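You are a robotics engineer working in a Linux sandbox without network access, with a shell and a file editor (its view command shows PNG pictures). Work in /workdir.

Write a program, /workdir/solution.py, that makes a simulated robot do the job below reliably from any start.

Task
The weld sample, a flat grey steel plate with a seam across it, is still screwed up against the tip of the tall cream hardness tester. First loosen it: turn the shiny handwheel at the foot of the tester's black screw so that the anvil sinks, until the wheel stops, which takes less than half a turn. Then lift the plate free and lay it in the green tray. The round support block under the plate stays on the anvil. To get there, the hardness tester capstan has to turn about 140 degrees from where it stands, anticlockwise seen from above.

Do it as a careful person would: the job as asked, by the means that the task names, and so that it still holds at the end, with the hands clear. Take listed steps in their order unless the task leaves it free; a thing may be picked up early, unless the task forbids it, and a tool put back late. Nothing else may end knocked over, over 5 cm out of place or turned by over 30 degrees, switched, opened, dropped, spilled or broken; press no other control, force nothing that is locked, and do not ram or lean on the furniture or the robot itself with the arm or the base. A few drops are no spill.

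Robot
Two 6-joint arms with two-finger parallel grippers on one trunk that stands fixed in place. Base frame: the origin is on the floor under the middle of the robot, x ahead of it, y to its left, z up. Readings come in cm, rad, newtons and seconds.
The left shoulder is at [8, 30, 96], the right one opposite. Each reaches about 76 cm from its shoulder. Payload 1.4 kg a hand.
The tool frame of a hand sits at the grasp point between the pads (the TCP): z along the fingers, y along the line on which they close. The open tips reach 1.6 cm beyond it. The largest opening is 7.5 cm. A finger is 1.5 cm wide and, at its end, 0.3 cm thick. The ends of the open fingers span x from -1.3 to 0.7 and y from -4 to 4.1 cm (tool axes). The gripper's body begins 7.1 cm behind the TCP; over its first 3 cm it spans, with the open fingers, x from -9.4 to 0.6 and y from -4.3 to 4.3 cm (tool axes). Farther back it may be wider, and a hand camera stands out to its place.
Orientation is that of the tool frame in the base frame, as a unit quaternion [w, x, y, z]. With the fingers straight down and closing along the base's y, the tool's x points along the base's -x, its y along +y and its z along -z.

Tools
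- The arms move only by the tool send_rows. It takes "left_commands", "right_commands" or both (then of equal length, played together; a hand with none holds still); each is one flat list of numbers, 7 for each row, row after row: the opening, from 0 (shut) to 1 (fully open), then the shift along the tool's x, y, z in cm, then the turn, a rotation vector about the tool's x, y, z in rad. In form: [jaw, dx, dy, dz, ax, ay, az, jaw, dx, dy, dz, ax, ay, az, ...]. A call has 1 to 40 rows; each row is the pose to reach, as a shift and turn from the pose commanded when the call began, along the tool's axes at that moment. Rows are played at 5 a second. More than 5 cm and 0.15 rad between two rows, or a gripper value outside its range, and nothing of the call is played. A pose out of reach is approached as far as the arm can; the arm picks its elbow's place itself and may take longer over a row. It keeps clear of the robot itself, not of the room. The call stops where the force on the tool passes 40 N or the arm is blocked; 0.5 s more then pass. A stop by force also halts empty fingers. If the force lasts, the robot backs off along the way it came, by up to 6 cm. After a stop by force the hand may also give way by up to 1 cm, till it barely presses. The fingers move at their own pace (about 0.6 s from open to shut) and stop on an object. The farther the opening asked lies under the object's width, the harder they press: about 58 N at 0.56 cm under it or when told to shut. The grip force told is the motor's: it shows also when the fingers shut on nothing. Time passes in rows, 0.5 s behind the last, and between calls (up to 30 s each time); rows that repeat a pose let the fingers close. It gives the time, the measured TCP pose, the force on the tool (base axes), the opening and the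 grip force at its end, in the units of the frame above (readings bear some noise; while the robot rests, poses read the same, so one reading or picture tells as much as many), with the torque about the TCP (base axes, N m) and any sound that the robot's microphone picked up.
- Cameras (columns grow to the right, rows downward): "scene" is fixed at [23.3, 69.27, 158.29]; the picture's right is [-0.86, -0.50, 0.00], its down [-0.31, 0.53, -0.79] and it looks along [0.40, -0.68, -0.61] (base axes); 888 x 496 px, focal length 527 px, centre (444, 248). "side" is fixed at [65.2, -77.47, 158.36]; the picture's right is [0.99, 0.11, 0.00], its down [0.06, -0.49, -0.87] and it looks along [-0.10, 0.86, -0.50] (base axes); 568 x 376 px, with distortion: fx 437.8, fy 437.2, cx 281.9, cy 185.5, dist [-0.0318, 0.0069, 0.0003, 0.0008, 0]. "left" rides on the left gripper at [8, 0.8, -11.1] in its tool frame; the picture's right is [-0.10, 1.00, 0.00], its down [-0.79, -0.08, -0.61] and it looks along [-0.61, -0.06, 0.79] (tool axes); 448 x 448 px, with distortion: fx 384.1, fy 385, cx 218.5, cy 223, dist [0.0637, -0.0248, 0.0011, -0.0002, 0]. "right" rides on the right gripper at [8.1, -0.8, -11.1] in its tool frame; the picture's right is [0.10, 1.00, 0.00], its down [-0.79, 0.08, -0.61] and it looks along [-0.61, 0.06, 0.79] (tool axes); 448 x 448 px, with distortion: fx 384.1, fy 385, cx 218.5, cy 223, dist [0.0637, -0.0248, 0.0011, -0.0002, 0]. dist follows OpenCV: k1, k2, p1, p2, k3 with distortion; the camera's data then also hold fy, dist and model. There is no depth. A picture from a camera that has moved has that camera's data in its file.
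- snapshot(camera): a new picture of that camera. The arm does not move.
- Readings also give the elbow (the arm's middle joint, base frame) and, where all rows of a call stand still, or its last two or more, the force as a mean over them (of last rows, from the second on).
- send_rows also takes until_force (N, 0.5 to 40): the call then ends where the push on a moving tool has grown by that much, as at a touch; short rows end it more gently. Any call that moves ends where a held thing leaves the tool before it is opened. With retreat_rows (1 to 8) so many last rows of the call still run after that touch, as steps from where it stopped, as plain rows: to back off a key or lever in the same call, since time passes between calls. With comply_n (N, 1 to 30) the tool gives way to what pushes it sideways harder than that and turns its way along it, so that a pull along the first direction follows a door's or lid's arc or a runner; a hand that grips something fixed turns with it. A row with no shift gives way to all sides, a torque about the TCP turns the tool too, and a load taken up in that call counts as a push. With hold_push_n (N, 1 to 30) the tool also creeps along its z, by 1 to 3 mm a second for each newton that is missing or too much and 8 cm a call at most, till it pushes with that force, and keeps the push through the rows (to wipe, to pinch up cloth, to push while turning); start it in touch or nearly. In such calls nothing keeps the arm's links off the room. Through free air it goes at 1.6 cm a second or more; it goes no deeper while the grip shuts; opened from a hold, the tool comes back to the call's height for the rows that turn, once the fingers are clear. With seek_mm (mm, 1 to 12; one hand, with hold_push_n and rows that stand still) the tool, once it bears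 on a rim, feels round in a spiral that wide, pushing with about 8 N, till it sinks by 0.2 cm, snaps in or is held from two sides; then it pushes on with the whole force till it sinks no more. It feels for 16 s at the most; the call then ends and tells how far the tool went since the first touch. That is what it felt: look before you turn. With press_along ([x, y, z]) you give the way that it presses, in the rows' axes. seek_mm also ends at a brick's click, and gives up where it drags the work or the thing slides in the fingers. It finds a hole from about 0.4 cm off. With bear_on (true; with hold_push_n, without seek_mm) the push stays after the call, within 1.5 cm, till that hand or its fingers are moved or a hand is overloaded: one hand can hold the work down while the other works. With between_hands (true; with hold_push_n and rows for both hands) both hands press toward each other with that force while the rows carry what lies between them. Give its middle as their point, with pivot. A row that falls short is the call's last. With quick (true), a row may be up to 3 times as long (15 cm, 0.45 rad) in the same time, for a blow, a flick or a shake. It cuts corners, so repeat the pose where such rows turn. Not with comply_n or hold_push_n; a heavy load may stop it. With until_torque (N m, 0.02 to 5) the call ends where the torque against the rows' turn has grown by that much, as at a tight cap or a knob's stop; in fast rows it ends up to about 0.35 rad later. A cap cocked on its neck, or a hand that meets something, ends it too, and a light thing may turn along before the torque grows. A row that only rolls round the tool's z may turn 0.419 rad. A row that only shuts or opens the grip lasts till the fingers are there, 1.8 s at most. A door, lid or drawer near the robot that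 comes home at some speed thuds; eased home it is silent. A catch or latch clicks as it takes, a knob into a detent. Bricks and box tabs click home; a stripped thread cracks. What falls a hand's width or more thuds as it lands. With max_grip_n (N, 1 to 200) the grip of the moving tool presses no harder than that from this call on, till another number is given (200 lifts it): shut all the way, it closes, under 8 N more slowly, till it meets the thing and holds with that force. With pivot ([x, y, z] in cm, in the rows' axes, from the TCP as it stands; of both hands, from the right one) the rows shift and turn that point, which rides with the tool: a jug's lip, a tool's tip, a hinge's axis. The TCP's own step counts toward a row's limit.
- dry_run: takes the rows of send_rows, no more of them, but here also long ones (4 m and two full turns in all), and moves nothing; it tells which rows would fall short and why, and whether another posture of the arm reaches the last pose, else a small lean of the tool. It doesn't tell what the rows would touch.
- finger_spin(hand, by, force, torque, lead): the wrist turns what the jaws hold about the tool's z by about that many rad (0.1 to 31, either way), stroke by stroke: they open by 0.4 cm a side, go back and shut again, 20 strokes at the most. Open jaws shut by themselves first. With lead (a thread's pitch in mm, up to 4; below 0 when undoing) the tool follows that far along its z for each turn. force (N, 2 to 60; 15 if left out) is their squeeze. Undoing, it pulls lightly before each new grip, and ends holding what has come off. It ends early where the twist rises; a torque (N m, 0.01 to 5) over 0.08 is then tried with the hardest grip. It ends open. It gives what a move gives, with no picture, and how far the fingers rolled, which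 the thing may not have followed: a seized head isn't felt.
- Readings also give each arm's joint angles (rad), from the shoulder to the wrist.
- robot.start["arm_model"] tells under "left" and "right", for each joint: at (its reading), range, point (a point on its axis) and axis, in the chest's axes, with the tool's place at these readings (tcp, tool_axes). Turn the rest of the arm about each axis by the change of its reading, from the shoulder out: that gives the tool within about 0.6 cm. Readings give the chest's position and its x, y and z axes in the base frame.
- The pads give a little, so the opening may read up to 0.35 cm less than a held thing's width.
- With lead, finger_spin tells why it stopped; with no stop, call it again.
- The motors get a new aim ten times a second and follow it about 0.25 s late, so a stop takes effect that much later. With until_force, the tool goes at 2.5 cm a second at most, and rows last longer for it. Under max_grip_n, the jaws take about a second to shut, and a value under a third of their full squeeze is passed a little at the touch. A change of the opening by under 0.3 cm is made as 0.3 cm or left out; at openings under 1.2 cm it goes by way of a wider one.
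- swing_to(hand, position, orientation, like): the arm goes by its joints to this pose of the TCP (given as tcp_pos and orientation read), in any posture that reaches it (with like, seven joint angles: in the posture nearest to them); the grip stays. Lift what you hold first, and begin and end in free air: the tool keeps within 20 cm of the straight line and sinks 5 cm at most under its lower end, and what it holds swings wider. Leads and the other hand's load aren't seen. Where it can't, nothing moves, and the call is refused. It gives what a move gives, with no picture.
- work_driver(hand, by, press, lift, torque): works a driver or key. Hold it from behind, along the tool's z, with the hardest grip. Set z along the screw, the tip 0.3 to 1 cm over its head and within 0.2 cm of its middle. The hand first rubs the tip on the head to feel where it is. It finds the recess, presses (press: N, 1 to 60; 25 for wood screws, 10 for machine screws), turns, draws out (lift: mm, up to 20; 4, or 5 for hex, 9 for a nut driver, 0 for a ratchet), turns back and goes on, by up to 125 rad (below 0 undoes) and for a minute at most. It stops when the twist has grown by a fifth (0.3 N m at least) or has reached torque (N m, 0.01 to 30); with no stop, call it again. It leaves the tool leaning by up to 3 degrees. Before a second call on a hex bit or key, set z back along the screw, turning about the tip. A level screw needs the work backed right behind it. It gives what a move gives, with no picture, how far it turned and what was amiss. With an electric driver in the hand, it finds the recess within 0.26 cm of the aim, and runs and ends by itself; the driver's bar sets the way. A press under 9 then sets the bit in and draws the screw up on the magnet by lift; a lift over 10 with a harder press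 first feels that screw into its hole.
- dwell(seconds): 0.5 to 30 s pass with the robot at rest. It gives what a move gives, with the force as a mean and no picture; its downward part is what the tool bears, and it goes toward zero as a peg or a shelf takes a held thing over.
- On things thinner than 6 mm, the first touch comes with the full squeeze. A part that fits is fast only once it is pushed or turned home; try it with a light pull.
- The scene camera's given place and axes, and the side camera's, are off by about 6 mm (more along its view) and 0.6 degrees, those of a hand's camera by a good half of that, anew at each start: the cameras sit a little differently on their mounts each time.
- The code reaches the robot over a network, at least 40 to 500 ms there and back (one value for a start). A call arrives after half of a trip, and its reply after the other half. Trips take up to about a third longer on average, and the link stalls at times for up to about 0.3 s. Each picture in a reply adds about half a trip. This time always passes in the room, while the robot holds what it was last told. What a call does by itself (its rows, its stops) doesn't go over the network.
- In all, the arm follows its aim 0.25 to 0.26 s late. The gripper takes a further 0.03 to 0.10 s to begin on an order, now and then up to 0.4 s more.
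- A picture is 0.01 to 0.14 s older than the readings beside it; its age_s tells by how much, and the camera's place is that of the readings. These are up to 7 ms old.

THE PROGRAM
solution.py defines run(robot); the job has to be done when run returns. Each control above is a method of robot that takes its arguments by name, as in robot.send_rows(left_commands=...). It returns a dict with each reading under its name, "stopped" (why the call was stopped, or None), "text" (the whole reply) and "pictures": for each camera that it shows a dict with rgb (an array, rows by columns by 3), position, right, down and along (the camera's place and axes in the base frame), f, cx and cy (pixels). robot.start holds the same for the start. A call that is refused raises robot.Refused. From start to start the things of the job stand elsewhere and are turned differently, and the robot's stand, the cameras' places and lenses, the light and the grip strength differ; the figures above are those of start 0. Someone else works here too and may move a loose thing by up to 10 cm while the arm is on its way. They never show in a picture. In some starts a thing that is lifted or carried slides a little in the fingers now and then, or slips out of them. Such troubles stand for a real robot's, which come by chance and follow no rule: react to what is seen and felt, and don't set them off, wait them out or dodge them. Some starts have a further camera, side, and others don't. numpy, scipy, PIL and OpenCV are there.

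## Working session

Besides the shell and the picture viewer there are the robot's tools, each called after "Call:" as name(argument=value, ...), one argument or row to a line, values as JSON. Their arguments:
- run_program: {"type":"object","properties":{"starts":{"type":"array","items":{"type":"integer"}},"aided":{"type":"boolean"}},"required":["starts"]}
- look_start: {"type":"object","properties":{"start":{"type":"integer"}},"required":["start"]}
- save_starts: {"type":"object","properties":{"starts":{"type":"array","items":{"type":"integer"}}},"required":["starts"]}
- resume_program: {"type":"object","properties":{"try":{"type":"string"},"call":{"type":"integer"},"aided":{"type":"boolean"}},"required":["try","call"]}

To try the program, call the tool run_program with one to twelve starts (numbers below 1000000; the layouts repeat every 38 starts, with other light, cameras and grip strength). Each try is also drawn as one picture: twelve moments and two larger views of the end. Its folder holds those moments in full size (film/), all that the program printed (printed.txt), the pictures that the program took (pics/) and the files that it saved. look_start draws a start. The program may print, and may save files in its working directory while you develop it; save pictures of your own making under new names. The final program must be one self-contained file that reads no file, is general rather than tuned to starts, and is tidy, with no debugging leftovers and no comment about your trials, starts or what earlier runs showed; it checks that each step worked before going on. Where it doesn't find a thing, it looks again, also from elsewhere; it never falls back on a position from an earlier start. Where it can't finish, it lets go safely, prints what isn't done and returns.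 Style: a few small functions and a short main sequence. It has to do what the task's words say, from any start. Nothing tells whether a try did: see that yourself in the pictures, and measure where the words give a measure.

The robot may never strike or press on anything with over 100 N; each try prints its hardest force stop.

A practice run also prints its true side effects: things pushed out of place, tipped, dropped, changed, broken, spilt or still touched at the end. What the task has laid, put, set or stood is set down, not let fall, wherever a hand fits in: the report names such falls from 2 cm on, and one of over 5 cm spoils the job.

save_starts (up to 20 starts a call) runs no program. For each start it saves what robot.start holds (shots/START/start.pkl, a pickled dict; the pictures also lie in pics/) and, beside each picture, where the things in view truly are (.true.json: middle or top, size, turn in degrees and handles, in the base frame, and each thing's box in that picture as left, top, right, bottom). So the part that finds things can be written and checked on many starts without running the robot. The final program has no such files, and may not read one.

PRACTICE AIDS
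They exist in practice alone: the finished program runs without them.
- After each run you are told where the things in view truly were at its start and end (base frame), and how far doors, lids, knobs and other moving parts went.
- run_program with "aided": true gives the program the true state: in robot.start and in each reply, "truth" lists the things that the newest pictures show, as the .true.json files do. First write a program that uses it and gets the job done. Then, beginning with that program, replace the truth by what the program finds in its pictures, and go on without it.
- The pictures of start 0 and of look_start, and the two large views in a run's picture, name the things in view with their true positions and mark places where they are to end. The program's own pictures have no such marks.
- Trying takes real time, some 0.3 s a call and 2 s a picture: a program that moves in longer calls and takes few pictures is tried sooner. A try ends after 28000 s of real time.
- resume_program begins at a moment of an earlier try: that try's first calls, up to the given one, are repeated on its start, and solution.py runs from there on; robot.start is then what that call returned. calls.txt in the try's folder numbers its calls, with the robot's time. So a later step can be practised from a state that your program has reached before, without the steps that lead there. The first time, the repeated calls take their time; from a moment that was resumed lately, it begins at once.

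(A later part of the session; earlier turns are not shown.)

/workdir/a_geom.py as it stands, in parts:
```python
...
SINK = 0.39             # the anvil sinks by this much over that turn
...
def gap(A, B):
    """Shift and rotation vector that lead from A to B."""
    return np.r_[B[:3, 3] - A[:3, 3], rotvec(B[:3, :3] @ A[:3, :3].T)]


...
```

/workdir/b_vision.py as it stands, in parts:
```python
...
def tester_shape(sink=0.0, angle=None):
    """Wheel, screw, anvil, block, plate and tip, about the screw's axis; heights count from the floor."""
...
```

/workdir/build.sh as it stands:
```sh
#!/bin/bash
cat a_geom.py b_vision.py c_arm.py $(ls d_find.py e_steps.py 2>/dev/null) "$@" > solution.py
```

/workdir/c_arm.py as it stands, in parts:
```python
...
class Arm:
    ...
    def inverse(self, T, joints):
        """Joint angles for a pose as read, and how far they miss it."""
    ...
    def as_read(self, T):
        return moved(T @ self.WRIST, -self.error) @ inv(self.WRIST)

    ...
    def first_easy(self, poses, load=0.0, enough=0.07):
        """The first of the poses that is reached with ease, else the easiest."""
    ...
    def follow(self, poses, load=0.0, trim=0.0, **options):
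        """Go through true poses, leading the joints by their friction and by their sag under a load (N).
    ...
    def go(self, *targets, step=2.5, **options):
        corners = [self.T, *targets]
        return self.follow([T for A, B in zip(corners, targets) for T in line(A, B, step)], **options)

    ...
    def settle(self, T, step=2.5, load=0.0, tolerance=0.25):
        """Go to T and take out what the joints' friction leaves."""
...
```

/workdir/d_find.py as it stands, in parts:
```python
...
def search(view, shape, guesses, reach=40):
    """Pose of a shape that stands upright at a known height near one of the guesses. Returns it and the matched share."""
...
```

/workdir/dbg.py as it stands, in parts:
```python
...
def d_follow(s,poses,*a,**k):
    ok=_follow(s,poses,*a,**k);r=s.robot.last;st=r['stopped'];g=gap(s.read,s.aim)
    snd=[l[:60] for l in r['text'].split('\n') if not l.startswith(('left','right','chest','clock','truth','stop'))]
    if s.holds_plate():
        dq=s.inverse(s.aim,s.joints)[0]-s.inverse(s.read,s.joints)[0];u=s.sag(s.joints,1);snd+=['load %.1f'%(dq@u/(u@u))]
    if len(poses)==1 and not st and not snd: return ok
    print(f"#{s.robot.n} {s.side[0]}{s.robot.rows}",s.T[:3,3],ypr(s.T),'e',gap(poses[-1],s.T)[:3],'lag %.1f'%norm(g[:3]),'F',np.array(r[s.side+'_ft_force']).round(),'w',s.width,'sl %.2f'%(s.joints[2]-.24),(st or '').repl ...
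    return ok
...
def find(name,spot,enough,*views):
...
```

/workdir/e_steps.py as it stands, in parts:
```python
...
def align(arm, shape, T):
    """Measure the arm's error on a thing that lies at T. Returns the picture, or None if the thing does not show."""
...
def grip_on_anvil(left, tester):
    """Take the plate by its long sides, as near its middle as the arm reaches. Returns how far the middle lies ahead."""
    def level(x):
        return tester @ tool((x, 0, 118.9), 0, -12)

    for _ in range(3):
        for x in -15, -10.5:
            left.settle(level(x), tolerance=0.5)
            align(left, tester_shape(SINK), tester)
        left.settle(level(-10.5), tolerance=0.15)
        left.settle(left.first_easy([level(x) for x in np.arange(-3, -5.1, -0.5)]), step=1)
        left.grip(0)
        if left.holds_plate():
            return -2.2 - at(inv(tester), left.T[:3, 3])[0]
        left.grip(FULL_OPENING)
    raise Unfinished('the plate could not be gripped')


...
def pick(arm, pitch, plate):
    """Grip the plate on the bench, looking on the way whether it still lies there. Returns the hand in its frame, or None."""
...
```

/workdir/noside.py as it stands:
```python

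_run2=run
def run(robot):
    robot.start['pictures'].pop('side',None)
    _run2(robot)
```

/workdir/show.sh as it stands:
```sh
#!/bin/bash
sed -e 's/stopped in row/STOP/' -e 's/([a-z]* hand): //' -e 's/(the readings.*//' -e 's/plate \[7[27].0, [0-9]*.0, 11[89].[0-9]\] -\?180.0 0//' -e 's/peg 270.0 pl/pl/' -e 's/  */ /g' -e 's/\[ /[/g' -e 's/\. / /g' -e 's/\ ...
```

```bash
cd /workdir && ./show.sh 026_start0 170 | grep -v "^ view" | head -110
```

```text
 spot tester 0.00 [66 -30] 0
#2 l12 [37.9 30.4 103.9] [0 22 0] e [-0.1 0.1 -0.1] lag 0.1 F [3 -1 4] w 7.5 sl 2.22 
#4 l5 [38 18.1 103.7] [-0 22 0] e [0 -0 -0.3] lag 0.7 F [-2 4 -3] w 7.5 sl 2.12 
#6 l7 [37.9 3 103.9] [0 22 0] e [-0.1 -0 -0.1] lag 0.3 F [-1 7 -3] w 7.5 sl 1.74 
#8 l14 [33.8 36.3 103.2] [13 84 13] e [-0.1 0.1 -0.1] lag 0.2 F [-5 -2 -4] w 7.5 sl 1.22 
#7 fit 0.58 [12.8 53.1 0.5] [-4.8 -2.5 0 ]
 spot tester 7 0.28 [78.8 23.1] 0
#5 fit 0.56 [13.6 53.2 2.3] [-4.4 -2.8 2.1]
FOUND tester [79.6 23.2] 2 truth peg 129.6 tray [59.8, -6.0] -23.0
edge [-15 14.4] 0.00
#10 l5 [37.9 30.3 104 ] [0 60 0] e [-0.1 -0 -0 ] lag 0.1 F [4 1 4] w 7.5 sl 1.50 
#12 l5 [38 18.1 103.9] [-0 60 -0] e [0 -0.1 -0.1] lag 0.2 F [-5 4 -5] w 7.5 sl 1.39 
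#14 l7 [37.9 3 104.1] [0 60 0] e [-0.1 -0 0.1] lag 0.3 F [-4 8 -6] w 7.5 sl 0.93 
#16 l14 [34 36.3 103.3] [13 84 13] e [0.2 0.1 -0 ] lag 0.1 F [-6 -2 -5] w 7.5 sl 1.21 
edge [8 26.4] 0.34
#17 r7 [33.9 -36.4 103.1] [-18 83 -18] e [-0.1 -0.1 0.1] lag 0.5 F [0 1 -2] w 7.5 sl 1.23 
#19 l12 [55.8 21.8 112.9] [3 37 -0] e [0.2 -0.1 -0.1] lag 0.4 F [-8 3 -6] w 7.5 sl 0.80 
#20 fit 0.68 [1 -1.6 1.7] [-2.8 -2 -3.8]
#21 l6 [57.9 33.6 112.2] [-25 35 0] e [0.1 0.3 0.2] lag 0.4 F [-10 -4 -8] w 7.5 sl 0.59 
#22 fit 0.58 [2.1 -0.9 -2.2] [1.1 1 -0.3]
PEG 128 true 129.6
#23 l9 [66.9 29.3 107.6] [-17 0 -36] e [0.1 -0.2 -0.3] lag 0.8 F [4 1 2] w 7.5 sl 1.24 
#24 fit 0.54 [-1.6 -1.7 1.4] [-2.4 0 -1 ]
#25 l6 [75.4 26.6 106.1] [-17 -0 -35] e [0.1 -0.3 0.3] lag 0.7 F [-13 0 -2] w 7.5 sl 0.74 
#26 l25 [72.7 17.8 105.4] [-12 -1 -33] e [1 3 -0.4] lag 3.6 F [5 3 -2] w 7.5 sl 1.02 
#27 l11 [64.8 21.2 106.8] [-12 -0 -34] e [-0 0.2 -0.5] lag 0.9 F [9 -2 0] w 7.5 sl 1.49 
#28 l9 [55.6 21.9 113 ] [3 37 0] e [-0 -0 0] lag 0.4 F [-8 3 -6] w 7.5 sl 0.69 
#29 fit 0.59 [-1.5 3.1 1 ] [1.2 -0.2 0.9]
#30 l6 [57.9 33.6 111.9] [-25 35 0] e [0.1 0.3 -0.1] lag 0.2 F [2 -0 2] w 7.5 sl 0.59 
#31 fit 0.58 [2.5 -0.2 -1.8] [2.1 1.9 0.5]
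PEG 196 true 195.3
#32 l9 [63.6 24.3 107.1] [-20 3 -36] e [-0.1 -0.3 -0.7] lag 0.4 F [-5 -0 2] w 7.5 sl 1.36 
#33 fit 0.55 [-1.9 -1.2 1 ] [-3 -2.8 -2.2]
#34 grip 1.5 1.51 0.1 
#35 l3 [69.1 22.6 103.7] [-20 2 -35] e [0.2 -0.2 0.1] lag 0.3 F [-10 -0 1] w 1.51 sl 1.25 
#36 fit 0.55 [-0.1 -0.8 0.3] [0.2 0.3 -2.3]
#38 l14 [76 17.3 103.1] [-13 6 -37] e [-1.3 -0.5 -0.3] lag 0.0 F [11 0 2] w 1.51 sl 0.63 STOP 14 (left): the force on the tool passed its limit at 40 N (the read
#39 l12 [66.2 18.4 106.3] [-12 5 -37] e [-0.1 -0.3 -0.4] lag 0.4 F [6 -0 -0] w 1.51 sl 1.33 
#40 grip 7.5 7.48 0.0 
#41 l9 [55.6 22.2 113.5] [3 36 0] e [-0 0.2 0.5] lag 0.9 F [-7 1 -7] w 7.48 sl 0.70 
#42 fit 0.66 [-2.9 3.4 0.3] [1 -0.8 3.8]
#43 l6 [57.9 33.7 113.5] [-24 36 1] e [0.1 0.4 0.5] lag 0.7 F [-10 -5 -8] w 7.48 sl 0.57 
#44 fit 0.57 [3.3 -0 -1.8] [1 1.9 0.3]
PEG 269 true 270.0
 spot tray 0.00 False False
#46 r5 [38.1 -30.2 103.7] [-0 60 -0] e [0.1 0 -0.3] lag 0.4 F [-1 -1 -0] w 7.5 sl 1.51 
#48 r5 [38.2 -18 103.5] [-0 60 0] e [0.2 0.2 -0.5] lag 0.5 F [-4 -2 -3] w 7.5 sl 1.40 
#50 r6 [38.1 -2.9 103.6] [-1 60 -1] e [0.1 0.1 -0.4] lag 0.3 F [-6 -8 -6] w 7.5 sl 0.94 
#52 r14 [34 -36.3 102.7] [-18 84 -17] e [-0 -0.1 -0.3] lag 0.3 F [-1 1 -1] w 7.5 sl 1.23 
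#51 fit 0.58 [2.8 -0.5 -3 ] [-2.5 2.9 -4.9]
FOUND tray [60 -8.9] -24 truth peg 270.0 tray [59.8, -6.0] -23.0
PLAN 15 left 45 [59.1 16.3] 8
#53 l10 [64.7 21.2 119.5] [8 -12 0] e [-0 0.1 0.6] lag 0.7 F [-4 2 -2] w 7.48 sl 1.20 
#55 fit 0.57 [-3.2 -2.2 2 ] [-3.7 -2.5 -3.2]
#58 fit 0.62 [0.1 -0.3 -0 ] [-0.2 0.1 -0.2]
#63 l8 [76.3 22.9 121.1] [8 -15 -1] e [-0.3 0.1 2.2] lag 2.7 F [-13 1 -4] w 7.48 sl 0.52 
#67 grip 0 0.0 43.3 
 truth plate [77.1, 19.7, 119.0] -178.0 10
#69 grip 7.5 7.45 0.1 
#70 l6 [64.7 21 119.3] [8 -12 -0] e [-0 -0.1 0.4] lag 0.4 F [7 -2 2] w 7.45 sl 1.36 
#71 fit 0.38 [-0.5 0.7 -0.3] [-0.1 1.2 0.3]
#72 l2 [69.1 21.9 119.8] [8 -13 -0] e [-0 0.1 0.9] lag 1.3 F [-10 1 -4] w 7.45 sl 1.13 
#74 fit 0.39 [-0.5 -0.1 -0.5] [-0 0.7 -0.1]
#79 l8 [76.4 22.8 120.9] [7 -15 -1] e [-0.2 0 2 ] lag 2.5 F [-15 2 -4] w 7.45 sl 0.51 
#83 grip 0 0.0 44.1 
 truth plate [77.1, 19.6, 119.0] -163.0 10
#85 grip 7.5 7.46 0.1 
#86 l6 [64.6 21.1 119.3] [8 -13 0] e [-0.1 0.1 0.4] lag 0.4 F [6 -2 2] w 7.46 sl 1.37 
#87 fit 0.25 [-3 -2.5 2.6] [0.3 0.3 0.1]
#88 l2 [69.1 22.2 119.8] [8 -13 -0] e [-0.1 0.5 0.9] lag 1.3 F [-10 0 -4] w 7.46 sl 1.13 
#90 fit 0.44 [-0.5 -0.1 -0.4] [-0.1 0.7 -0.5]
#94 l8 [76.3 22.6 120.9] [7 -15 -1] e [-0.3 -0.2 2 ] lag 2.6 F [-11 2 -3] w 7.47 sl 0.58 
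#98 grip 0 0.0 40.1 
 truth plate [77.1, 19.3, 119.0] -166.0 10
#100 grip 7.5 7.5 0.1 
Not done: the plate could not be gripped
#101 l21 [33.9 36.5 103.5] [15 83 15] e [0 0.2 0.2] lag 0.6 F [2 -0 1] w 7.5 sl 1.21 
 truth plate [75.6, 19.5, 118.7] -158.0 10 tray [59.8, -6.0] -23.0
 
```

```bash
cd /workdir && for s in 40 48 52; do echo "== $s"; ./show.sh 026_start$s | grep -E "FOUND|edge|spot|Not done|STOP|sight|PLAN"; done
```

```text
== 40
 spot tester 0.00 [66 -30] 0
FOUND tester [75 4.6] 0 truth peg 129.6 tray [56.9, -36.8] 179.0
edge [-15 14.4] 0.00
edge [0 26] 0.29
#39 l7 [71.8 -0.5 103.4] [-24 4 -35] e [-3 0.6 0 ] lag 0.0 F [2 0 1] w 1.47 sl 0.73 STOP 3 (left): the force on the tool changed by as much as was ask
 spot tray 0.00 False False
 spot tray 52 0.00 False False
 spot tray 50 0.14 [57 -37.1] 0
FOUND tray [56.1 -36.1] -1 truth peg 270.0 tray [56.9, -36.8] 179.0
PLAN -1 right 60 [54.2 -9.4] 0
 spot tray 0.00 False False
 spot tray 77 0.00 False False
 spot tray 75 0.14 [56.8 -37 ] -1
FOUND tray [56 -36.1] -1 truth plate [53.5, -9.0, 86.8] -180.0 0 tray [56.9, -36.8] 179.0
PLAN 0 right 60 [54.4 -9.8] 0
sight True [-2.6 1.1 -0 ] [-0.3 -0.3 0.1]
== 48
 spot tester 0.00 [66 -30] 0
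 spot tester 7 0.29 [83.2 22 ] 0
FOUND tester [74.9 19.1] -1 truth peg 129.6 tray [53.6, -15.9] 87.0
edge [-15 14.4] 0.00
edge [-2 26.6] 0.29
#39 l7 [72.9 13.3 103.7] [-10 3 -35] e [-1.8 -0.1 0.3] lag 0.0 F [0 -0 0] w 1.5 sl 1.07 STOP 6 (left): the force on the tool changed by as much as was
 spot tray 0.00 False False
 spot tray 52 0.24 [54 -16.9] -94
FOUND tray [54.1 -17.2] -95 truth peg 270.0 tray [53.6, -15.9] 87.0
PLAN 6 right 60 [52.9 1.8] 13
 spot tray 0.00 False False
 spot tray 78 0.28 [54 -16.9] -94
FOUND tray [54.1 -17.1] -96 truth plate [52.1, 2.1, 86.8] -165.0 0 tray [53.6, -15.9] 87.0
PLAN 0 right 60 [53.2 1.7] 14
 spot plate 97 0.40 [62 -4.7] -78
 spot plate 95 0.54 [58.2 -3 ] 13
FOUND plate [58.2 -3 ] 13 truth plate [56.2, -2.2, 86.8] -165.0 0 tray [53.6, -15.9] 87.0
 spot tray 0.00 False False
FOUND tray [58.9 -15.6] -6 truth plate [56.2, -2.2, 86.8] -165.0 0 tray [53.6, -15.9] 87.0
PLAN 2 right 55 [58.2 -3 ] 13
sight False [5.6 4.5 -0.9] [-0.3 -0.3 0.5]
sight True [-1.2 -1.1 0.1] [0.1 0.1 0.2]
== 52
 spot tester 0.00 [66 -30] 0
 spot tester 7 0.30 [83.8 10.8] 0
FOUND tester [81.2 20.5] 0 truth peg 129.6 tray [61.9, -20.2] 179.0
edge [-15 14.4] 0.00
edge [-3 27] 0.38
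#39 l7 [78.7 14.8 103.3] [-8 5 -34] e [-2.2 0 -0.1] lag 0.0 F [-8 2 -2] w 1.48 sl 0.56 STOP 4 (left): the force on the tool changed by as much as was 
 spot tray 0.00 False False
 spot tray 52 0.07 [60.9 -19.2] -11
FOUND tray [62.3 -19.1] -2 truth peg 270.0 tray [61.9, -20.2] 179.0
PLAN 5 right 50 [58.4 1.6] 12
 spot tray 0.00 False False
 spot tray 80 0.07 [61.2 -19.2] -10
FOUND tray [62.2 -19.3] -4 truth plate [58.3, 1.2, 86.8] -165.0 0 tray [61.9, -20.2] 179.0
PLAN 4 right 45 [60.5 1.8] 12
#95 r25 [59.2 -8.7 104 ] [6 33 6] e [5.4 10 5.8] lag 0.0 F [-0 -0 0] w 0.0 sl 1.23 STOP 19 (right): the held thing left the tool; the commanded pose i
 spot plate 110 0.63 [56.8 -3.8] -1
FOUND plate [56.8 -3.8] -1 truth plate [57.2, -6.1, 86.8] -179.0 0 tray [61.9, -20.2] 179.0
 spot tray 0.00 False False
 spot tray 118 0.10 [61.4 -18.8] -3
FOUND tray [61.5 -19.3] -3 truth plate [57.2, -6.1, 86.8] -179.0 0 tray [61.9, -20.2] 179.0
PLAN 2 right 55 [56.8 -3.8] -1
sight True [-0.7 -0.6 -0.4] [0.3 0.1 1.2]
```

```bash
cd /workdir && sed -n '/^PLAN 15/,/grip 7.5/p' runs/026_start0/printed.txt | cut -c1-170; ls runs/026_start0/ runs/026_start0/film; sed -n 52,72p runs/026_start0/calls.txt | cut -c1-200; python - <<'E'
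import cv2,numpy as np
P='runs/026_start0/'
import glob
fs=[P+'fit055.png',P+'fit058.png',P+'fit071.png']
ims=[cv2.resize(cv2.imread(f),(600,600)) for f in fs]
sc=[f for f in sorted(glob.glob(P+'pics/*scene.png'))];print(sc)
cv2.imwrite('m.png',np.hstack(ims))
E
```

```text
PLAN 15 left 45 [59.1 16.3] 8
#53 l10 [ 64.7  21.2 119.5] [  8. -12.   0.] e [-0.   0.1  0.6] lag 0.7 F [-4.  2. -2.] w 7.48 sl 1.20 
#55 fit 0.57 [-3.2 -2.2  2. ] [-3.7 -2.5 -3.2]
#58 fit 0.62 [ 0.1 -0.3 -0. ] [-0.2  0.1 -0.2]
#63 l8 [ 76.3  22.9 121.1] [  8. -15.  -1.] e [-0.3  0.1  2.2] lag 2.7 F [-13.   1.  -4.] w 7.48 sl 0.52 
#67 grip 0 0.0 43.3 
    truth peg 270.0 plate [77.1, 19.7, 119.0] -178.0 10
#69 grip 7.5 7.45 0.1 
runs/026_start0/:
calls.txt
film
film.png
fit005.png
fit007.png
fit020.png
fit022.png
fit024.png
fit029.png
fit031.png
fit033.png
fit036.png
fit042.png
fit044.png
fit051.png
fit055.png
fit058.png
fit071.png
fit074.png
fit087.png
fit090.png
log.pkl
pics
printed.txt
solution.py

runs/026_start0/film:
00_0s.png
01_6s.png
02_24s.png
03_37s.png
04_53s.png
05_67s.png
06_83s.png
07_101s.png
08_116s.png
09_125s.png
10_139s.png
11_146s.png
52 86.7 s send_rows
53 96.0 s send_rows
54 96.8 s send_rows
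55 96.9 s snapshot
56 98.3 s send_rows
57 99.1 s send_rows
58 99.2 s snapshot
59 100.4 s send_rows
60 101.5 s send_rows
61 102.2 s send_rows
62 103.1 s send_rows
63 105.3 s send_rows
64 106.1 s send_rows
65 107.0 s send_rows
66 107.9 s send_rows
67 109.1 s send_rows
68 109.2 s snapshot
69 110.5 s send_rows
70 112.3 s send_rows
71 112.4 s snapshot
72 113.9 s send_rows
['runs/026_start0/pics/000_scene.png', 'runs/026_start0/pics/001_scene.png', 'runs/026_start0/pics/011_scene.png', 'runs/026_start0/pics/056_scene.png', 'runs/026_start0/pics/083_scene.png', 'runs/026_start0/pics/101_scene.png', 'runs/026_start0/pics/118_scene.png', 'runs/026_start0/pics/122_scene.png']
```

```bash
cd /workdir && python - <<'E'
import cv2,numpy as np
P='runs/026_start0/'
fs=[P+'fit055.png',P+'fit058.png',P+'fit071.png']
ims=[cv2.resize(cv2.imread(f),(560,560)) for f in fs]
b=[cv2.resize(cv2.imread(P+f)[90:290,200:400],(560,560),interpolation=cv2.INTER_CUBIC) for f in ['film/07_101s.png','pics/083_scene.png','pics/122_scene.png']]
cv2.imwrite('m.png',np.vstack([np.hstack(ims),np.hstack(b)]))
E
```

```text
(no output)
```

View /workdir/m.png

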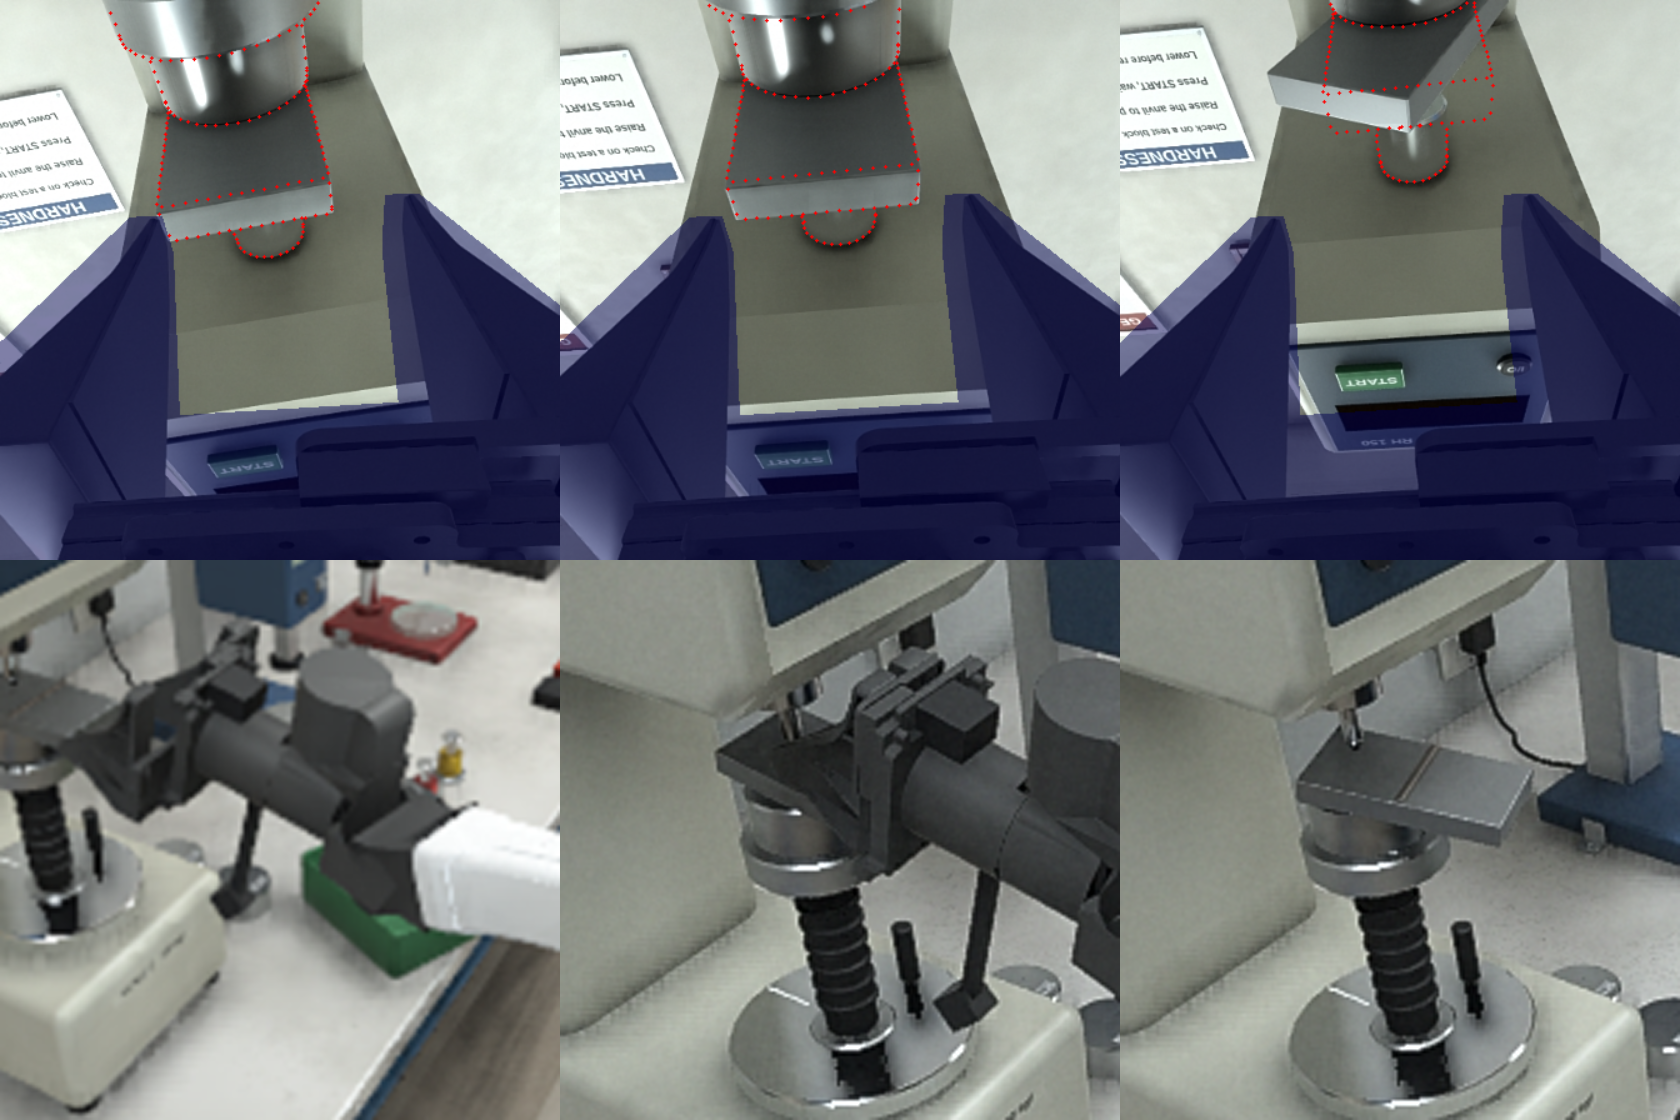

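```bash
cd /workdir && python - <<'E'
import glob,re
for f in sorted(glob.glob('runs/02[0-6]*/printed.txt')):
    L=open(f).read().split('\n')
    try: i=next(k for k,l in enumerate(L) if ' grip 0 ' in l)
    except StopIteration: continue
    fits=[l for l in L[max(0,i-8):i] if ' fit ' in l]
    s=re.sub(r'\s+',' ',L[i-1]).replace('[ ','[').replace('. ',' ')
    print(f[6:-12].replace('start',''),fits[-1].split()[0],re.sub(r'\s+',' ',fits[-1].split('fit')[1]).replace('[ ','['),'|',s[:s.find(' w ')],s[s.find(' sl'):],L[i].split()[0],L[i].split()[3])
E
```

```text
20_10 #37  0.65 [-0.2 0.2 -0. ] [0.1 0.2 -0. ] | #41 l8 [71.8 21.2 119.1] [-0 -12 -0.] e [0.1 0.4 0.2] lag 0.6 F [-8 1 -3.]  sl 0.89  #43 5.97
20_11 #37  0.60 [-0.2 0. 0. ] [-0. 0.2 0. ] | #40 l8 [70.8 4.5 119.1] [-0 -12 -0.] e [-0 0.2 0.2] lag 0.7 F [-13 7 -5.]  sl 0.49  #43 5.97
20_2 #36  0.52 [-0.5 -0.1 -0.1] [-0.1 0.4 0.2] | #41 l7 [68.2 3.4 119.6] [0 -12 0.] e [-0 0.4 0.7] lag 1.2 F [-14 7 -4.]  sl 0.53  #43 5.98
20_5 #38  0.64 [0.5 -0.3 0.1] [0. -1.4 -0.4] | #41 l8 [76.6 22.1 119.7] [1 -13 -0.] e [-0 0.6 0.8] lag 1.4 F [-10 2 -3.]  sl 0.49  #45 5.97
20_6 #55  0.66 [-0.6 -0.2 -0.2] [-0.2 0.4 0.6] | #60 l7 [70.2 6.3 119.5] [0 -12 -0.] e [0.3 0.5 0.6] lag 1.0 F [-10 5 -4.]  sl 0.49  #64 5.98
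20_7 #37  0.58 [-0.3 -0.1 0. ] [0.1 0.3 -0. ] | #42 l7 [69.8 3.6 119.2] [0 -12 -0.] e [0.1 0.5 0.3] lag 0.8 F [-13 6 -6.]  sl 0.53  #45 5.96
20_8 #35  0.64 [-0.2 0.3 0. ] [-0.3 0.3 0.3] | #40 l8 [73.9 14.8 119.3] [-0 -12 0.] e [0 0.4 0.4] lag 0.8 F [-8 1 -2.]  sl 0.90  #42 5.97
20_9 #36  0.61 [-0.4 -0.2 -0.1] [0. 0.4 -0. ] | #41 l8 [76.6 21.5 119.8] [0 -13 -0.] e [-0.1 0.4 0.9] lag 1.4 F [-14 1 -4.]  sl 0.52  #44 5.98
21_12 #37  0.65 [-0.1 -0.1 -0.1] [-0.1 0.1 -0.4] | #42 l7 [75 19.3 119.8] [0 -13 -0.] e [-0.1 0.3 0.9] lag 1.4 F [-4 0 0.]  sl 0.46  #44 5.98
21_13 #36  0.55 [-0.4 0.2 -0. ] [0.3 0.2 -0.1] | #41 l8 [78.7 27.3 119.5] [-1 -13 0.] e [-0.1 0.3 0.6] lag 1.1 F [-11 0 -4.]  sl 0.66  #43 5.97
21_14 #35  0.65 [-0.2 0.2 -0.1] [0.5 1.9 0.9] | #40 l6 [74.6 20.1 119.8] [1 -12 -0.] e [-0.1 0.4 0.9] lag 1.4 F [-6 0 -1.]  sl 0.39  #42 5.86
21_15 #37  0.64 [-0.3 -0.1 0. ] [0.1 0.4 -0. ] | #41 l6 [73.8 20.1 119.2] [0 -12 -0.] e [0 0.4 0.3] lag 0.7 F [-15 1 -5.]  sl 0.55  #43 5.97
21_5 #37  0.66 [-0.3 -0.1 -0.2] [-0. 0.6 0.1] | #40 l8 [76.5 22.1 119.5] [0 -13 -0.] e [-0.1 0.6 0.6] lag 1.2 F [-16 1 -6.]  sl 0.51  #42 5.97
21_9 #37  0.64 [-0.3 -0.1 -0. ] [-0. 0.4 0. ] | #40 l8 [76.7 21.4 119.8] [0 -13 -0.] e [-0.1 0.3 0.9] lag 1.3 F [-9 2 -3.]  sl 0.51  #44 5.98
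22_0 #38  0.66 [-0.1 -0.3 -0.1] [-0.1 0.4 -0. ] | #42 l8 [77 20.1 119.5] [1 -13 -0.] e [-0 0.3 0.6] lag 1.1 F [-12 2 -4.]  sl 0.57  #44 5.98
22_14 #36  0.63 [-0.1 -0.2 -0. ] [-0.1 0.1 -0.2] | #41 l6 [74.6 20 119.8] [1 -13 -0.] e [-0.1 0.3 0.9] lag 1.4 F [-5 -0 -2.]  sl 0.39  #44 5.97
22_16 #37  0.59 [0.2 -0.4 0. ] [-0.3 0.3 -0.1] | #42 l6 [68.7 5.7 119.4] [1 -12 -0.] e [-0 0.3 0.5] lag 1.0 F [-15 8 -5.]  sl 0.50  #46 5.97
22_17 #35  0.66 [-0.2 0. -0.1] [0.2 0.3 0.2] | #40 l6 [74.4 18.4 119.7] [-1 -12 -0.] e [-0 0.1 0.8] lag 1.2 F [-10 1 -3.]  sl 0.50  #42 5.97
22_18 #36  0.64 [-0.6 -0.1 -0.2] [0.1 1.5 -0.2] | #41 l6 [70.8 6.2 119.4] [1 -12 -0.] e [0.1 0.6 0.5] lag 1.1 F [-10 5 -5.]  sl 0.50  #45 5.97
22_19 #35  0.66 [0.4 -0.1 -0.1] [0.4 -1.3 0.2] | #40 l6 [68.9 5.4 119.3] [0 -12 -0.] e [-0 0.5 0.4] lag 1.0 F [-12 6 -5.]  sl 0.47  #44 5.98
22_3 #36  0.62 [-0.2 0. 0. ] [0. 0.2 0.3] | #38 l8 [72 23.9 119.2] [0 -13 -0.] e [-0.2 0.5 0.3] lag 0.8 F [-12 1 -4.]  sl 0.97  #41 5.98
22_4 #37  0.63 [-0.4 -0.2 -0. ] [-0.1 0.5 0. ] | #40 l7 [69.5 5.1 119.4] [0 -12 -0.] e [-0.1 0.4 0.5] lag 1.0 F [-12 6 -5.]  sl 0.53  #44 5.98
23_0 #37  0.63 [0.3 0.2 0.4] [-0.2 -0.3 -0.1] | #42 l8 [76.9 20 119.7] [1 -13 -0.] e [-0.1 0.2 0.8] lag 1.3 F [-13 2 -4.]  sl 0.50  #44 5.97
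23_38 #37  0.61 [-0.2 -0.1 -0.2] [-0.4 0.3 -0.5] | #40 l8 [76.2 20.5 119.6] [-0 -13 -0.] e [-0 0.3 0.7] lag 1.1 F [-12 2 -4.]  sl 0.68  #44 5.98
23_40 #36  0.61 [-0.3 -0.1 -0. ] [-0. 0.3 0.1] | #40 l8 [72 5.9 119.6] [0 -13 -1.] e [0 0.4 0.7] lag 1.2 F [-11 4 -3.]  sl 0.52  #42 5.96
23_41 #34  0.57 [-0.2 0. -0.1] [-0. 0.3 0.3] | #38 l8 [70.5 24.5 119.3] [0 -13 0.] e [-0 0.4 0.4] lag 0.8 F [-9 2 -3.]  sl 0.96  #41 5.98
23_42 #37  0.59 [0.5 -0.2 0.2] [-0.3 -1.6 -0.4] | #40 l8 [68.4 3.4 119.5] [1 -12 -0.] e [0.1 0.5 0.6] lag 1.1 F [-14 7 -5.]  sl 0.49  #44 5.97
23_44 #37  0.62 [0.5 -0.1 0.2] [-0.2 -1.5 -0.7] | #42 l7 [72.5 8.6 119.5] [-1 -12 0.] e [0.1 0.5 0.6] lag 1.1 F [-10 4 -4.]  sl 0.53  #44 5.96
23_45 #36  0.61 [-0.3 -0.1 -0. ] [0. 0.1 -0.2] | #39 l7 [71.2 5.3 119.4] [-0 -13 -0.] e [-0.2 0.4 0.5] lag 1.1 F [-14 6 -5.]  sl 0.53  #42 5.98
23_46 #36  0.67 [0.1 0. -0. ] [0.2 -1.3 -0.9] | #40 l8 [71.7 13 119.3] [-0 -12 -0.] e [-0.2 0.3 0.4] lag 0.9 F [-8 1 -3.]  sl 0.92  #44 5.98
24_0 #43  0.66 [0.4 -0.3 -0.1] [-0.1 -1.3 -0.6] | #48 l8 [76.9 20.2 119.6] [1 -13 0.] e [-0.1 0.4 0.7] lag 1.2 F [-12 2 -4.]  sl 0.50  #50 5.97
24_39 #37  0.60 [-0.2 -0.1 -0.1] [-0. 0.3 0.2] | #42 l7 [70.4 8.1 119.9] [1 -13 -1.] e [0.2 0.4 1 ] lag 1.4 F [-14 8 -6.]  sl 0.48  #44 5.98
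24_43 #37  0.64 [-0.3 -0.1 -0.1] [0.1 0.4 0.2] | #40 l8 [75.9 19 119.6] [0 -13 0.] e [-0.1 0.3 0.7] lag 1.2 F [-15 2 -5.]  sl 0.51  #42 5.98
24_47 #38  0.66 [-0.2 -0.1 -0.3] [0.3 0.3 -0. ] | #41 l7 [74.4 20.3 119.6] [-0 -13 -0.] e [-0.1 0.4 0.7] lag 1.2 F [-16 2 -6.]  sl 0.49  #43 5.98
24_48 #35  0.62 [0.5 0.3 0.2] [0.2 -1.4 0. ] | #37 l8 [71.2 20.5 119.2] [0 -12 -0.] e [-0.2 0.5 0.3] lag 0.9 F [-11 2 -4.]  sl 0.95  #40 5.97
24_49 #37  0.64 [-0.3 -0. 0. ] [0. 0.2 -0.1] | #42 l8 [71.1 6.5 119.6] [1 -13 -1.] e [-0 0.3 0.7] lag 1.1 F [-14 7 -5.]  sl 0.57  #46 5.98
26_0 #58  0.62 [0.1 -0.3 -0. ] [-0.2 0.1 -0.2] | #63 l8 [76.3 22.9 121.1] [8 -15 -1.] e [-0.3 0.1 2.2] lag 2.7 F [-13 1 -4.]  sl 0.52  #67 0.0
26_40 #58  0.57 [-0.4 -0. -0.1] [0.2 0.4 0.5] | #62 l8 [72 4.9 119.7] [0 -13 -0.] e [0 0.3 0.8] lag 1.2 F [-14 6 -5.]  sl 0.52  #64 5.96
26_48 #57  0.59 [-0.6 0.2 -0.2] [0.3 1.6 0.1] | #62 l8 [71.9 19.6 119.1] [-2 -13 -0.] e [-0.1 0.5 0.2] lag 0.8 F [-8 2 -3.]  sl 0.95  #65 5.97
26_52 #58  0.66 [-0.2 0.2 0. ] [0.3 0.4 0.4] | #63 l6 [76.2 21.1 119.6] [-3 -13 0.] e [0 0.4 0.7] lag 1.2 F [-15 3 -5.]  sl 0.53  #67 5.99
```

```bash
cd /workdir && grep -n "settle" *.py | grep -E "^(c_arm|e_steps|d_find)\.py" && python - <<'E'
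import glob,re
import numpy as np
# residuals of the approach in pick() and of the plain moves, for comparison
for f in sorted(glob.glob('runs/02[3-6]*/printed.txt'))[:18]:
    L=open(f).read().split('\n')
    i=next(k for k,l in enumerate(L) if l.startswith('PLAN'))
    pre=[l for l in L[:i] if re.match(r'#\d+ l',l)]
    g=lambda l:re.sub(r'\s+',' ',re.search(r' e (\[[^\]]*\])',l).group(1))
    k=[n for n,l in enumerate(pre) if 'STOP' in l]
    print(f[6:-12].replace('start',''),'before',g(pre[2]),g(pre[3]),'| after',*[g(l) for l in pre[-3:]],g([l for l in L[i:] if re.match(r'#\d+ l',l)][0]),len(k))
E
```

```text
c_arm.py:122:    def settle(self, T, step=2.5, load=0.0, tolerance=0.25):
e_steps.py:39:    left.settle(first, step=1.5, tolerance=0.5)
e_steps.py:54:    left.settle(behind(angle, 3.5), tolerance=0.4)
e_steps.py:56:    left.settle(behind(angle, 2), tolerance=0.3)
e_steps.py:147:            left.settle(level(x), tolerance=0.5)
e_steps.py:149:        left.settle(level(-10.5), tolerance=0.15)
e_steps.py:150:        left.settle(left.first_easy([level(x) for x in np.arange(-3, -5.1, -0.5)]), step=1)
e_steps.py:186:        arm.settle(arm.eased(grasp @ shift(z=-back)), tolerance=0.5)
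e_steps.py:194:    arm.settle(grasp @ shift(z=-3), tolerance=0.15)
23_0 before [0.2 0.2 0.1] [ 0. -0.2 -0.2] | after [ 0.1 -0.3 -0.1] [-0. -0.2 0.4] [-0. 0.2 0.4] [-0.1 -0.1 -0.3] 1
23_38 before [ 0.1 0.4 -0.1] [-0. -0.2 -0.4] | after [-0. -0.1 -0.4] [0. 0.3 0.6] [0. 0.2 0.4] [-0.1 -0.1 0. ] 1
23_40 before [ 0.1 0.3 -0. ] [-0. -0.1 -0.3] | after [-0. -0.1 -0.5] [-0. 0.1 0.4] [0.1 0.4 0.2] [-0.1 0.1 0.3] 1
23_41 before [-0.1 0.4 -0.1] [-0.1 -0.2 -0.4] | after [ 0. -0.4 -0.6] [0. 0.1 0.3] [-0.1 0.6 -0. ] [-0. 0.1 -0.2] 1
23_42 before [-0. 0.2 -0.1] [-0.1 -0. -0.3] | after [ 0. -0.2 -0.5] [-0.1 0. 0.2] [0.1 0.3 0.1] [-0.1 0.1 0.1] 1
23_44 before [ 0.1 0.3 -0.1] [-0.2 -0.3 -0.3] | after [ 0. -0.2 -0.6] [-0.2 0.1 0.1] [0. 0.6 0.4] [-0.2 0. 0.3] 1
23_45 before [ 0.3 0.2 -0.2] [-0. -0.3 -0.2] | after [ 0.1 -0.3 -0.6] [ 0. -0. 0.4] [0.1 0.4 0.4] [-0.1 -0.1 0.2] 1
23_46 before [-0.1 0.2 0.2] [-0.2 -0.1 -0.4] | after [ 0.2 -0.3 -0.6] [-0. 0.2 0.2] [0.3 0.4 0.3] [ 0.1 0.1 -0.1] 1
24_0 before [0.1 0.2 0.1] [-0. -0.1 -0.3] | after [ 0.2 -0.4 0.4] [-0.1 -0.1 0.3] [-0.1 0.3 0.4] [-0. -0.1 -0.1] 1
24_39 before [ 0. 0.1 -0.2] [-0.2 -0.2 -0.2] | after [ 0. -0.1 -0.7] [0.1 0. 0.5] [0.2 0.4 0.8] [-0.1 -0. 0.4] 1
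24_43 before [-0. 0.3 0. ] [-0. -0.2 -0.3] | after [ 0.1 -0. -0. ] [-0.1 0.4 0.7] [-0.1 0.3 0.3] [ 0. -0.3 -0.3] 1
24_47 before [0. 0.3 0.1] [-0.1 -0.4 -0.3] | after [ 0.1 -0.3 -0.4] [0.1 0.3 0.4] [-0.2 0.4 0.3] [-0. -0.1 0. ] 1
24_48 before [-0.1 0.2 -0. ] [-0. -0.2 -0.3] | after [ 0. -0.1 -0.6] [0.2 0.4 0.2] [0. 0. 0.1] [ 0. 0.1 -0.2] 1
24_49 before [0. 0.3 0.3] [ 0. -0. -0.2] | after [-0. -0.1 -0.4] [0. 0.1 0.2] [0.2 0.3 0.5] [0. 0.2 0.1] 1Traceback (most recent call last):
  File "<stdin>", line 6, in <module>
StopIteration
```

```bash
cd /workdir && python - <<'E'
def sub(f,a,b,n=1):
    s=open(f).read();assert s.count(a)==n,(f,a,s.count(a));open(f,'w').write(s.replace(a,b))
sub('c_arm.py','''    def settle(self, T, step=2.5, load=0.0, tolerance=0.25):
        """Go to T and take out what the joints' friction leaves."""
        self.go(T, step=step, load=load)
        trim = 0
        for _ in range(3):
            if norm(gap(self.T, T)[:3]) < tolerance:
                break
            trim = trim + 0.4 * (self.inverse(self.as_read(T), self.joints)[0] - self.inverse(self.read, self.joints)[0])
            self.follow([T], load, trim)
''','''    def settle(self, *targets, step=2.5, tolerance=0.25):
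        """Go to the targets one by one, and take out after each what the joints' friction leaves."""
        trim = 0
        for k, T in enumerate(targets + targets[-1:] * 3):
            if k >= len(targets) and norm(gap(self.T, T)[:3]) < tolerance:
                break
            self.go(T, step=step, trim=trim)
            trim = trim + 0.4 * (self.inverse(self.as_read(T), self.joints)[0] - self.inverse(self.read, self.joints)[0])
''')
sub('e_steps.py','''        for x in -15, -10.5:
            left.settle(level(x), tolerance=0.5)
            align(left, tester_shape(SINK), tester)
        left.settle(level(-10.5), tolerance=0.15)
        left.settle(left.first_easy([level(x) for x in np.arange(-3, -5.1, -0.5)]), step=1)
''','''        for x in -16, -12.5:
            left.settle(level(x), tolerance=0.5)
            align(left, tester_shape(SINK), tester)
        deepest = left.first_easy([level(x) for x in np.arange(-3, -5.1, -0.5)])
        left.settle(*map(level, (-12, -11.5, -11, -10.5, -10, -9.3, -8.5, -7.5, -6.3)), deepest, step=1)
''')
sub('dbg.py',"    if len(poses)==1 and not st and not snd: return ok\n","""    if len(poses)<=2 and not st and not snd:
        if s.T[2,3]>117 and s.opening: print('  ~',*(gap(poses[-1],s.T)[1:3]*10).round().astype(int),end='')
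        if len(poses)==1 or s.T[2,3]>117: return ok
""")
E
./build.sh dbg.py noside.py
```

```text
(no output)
```

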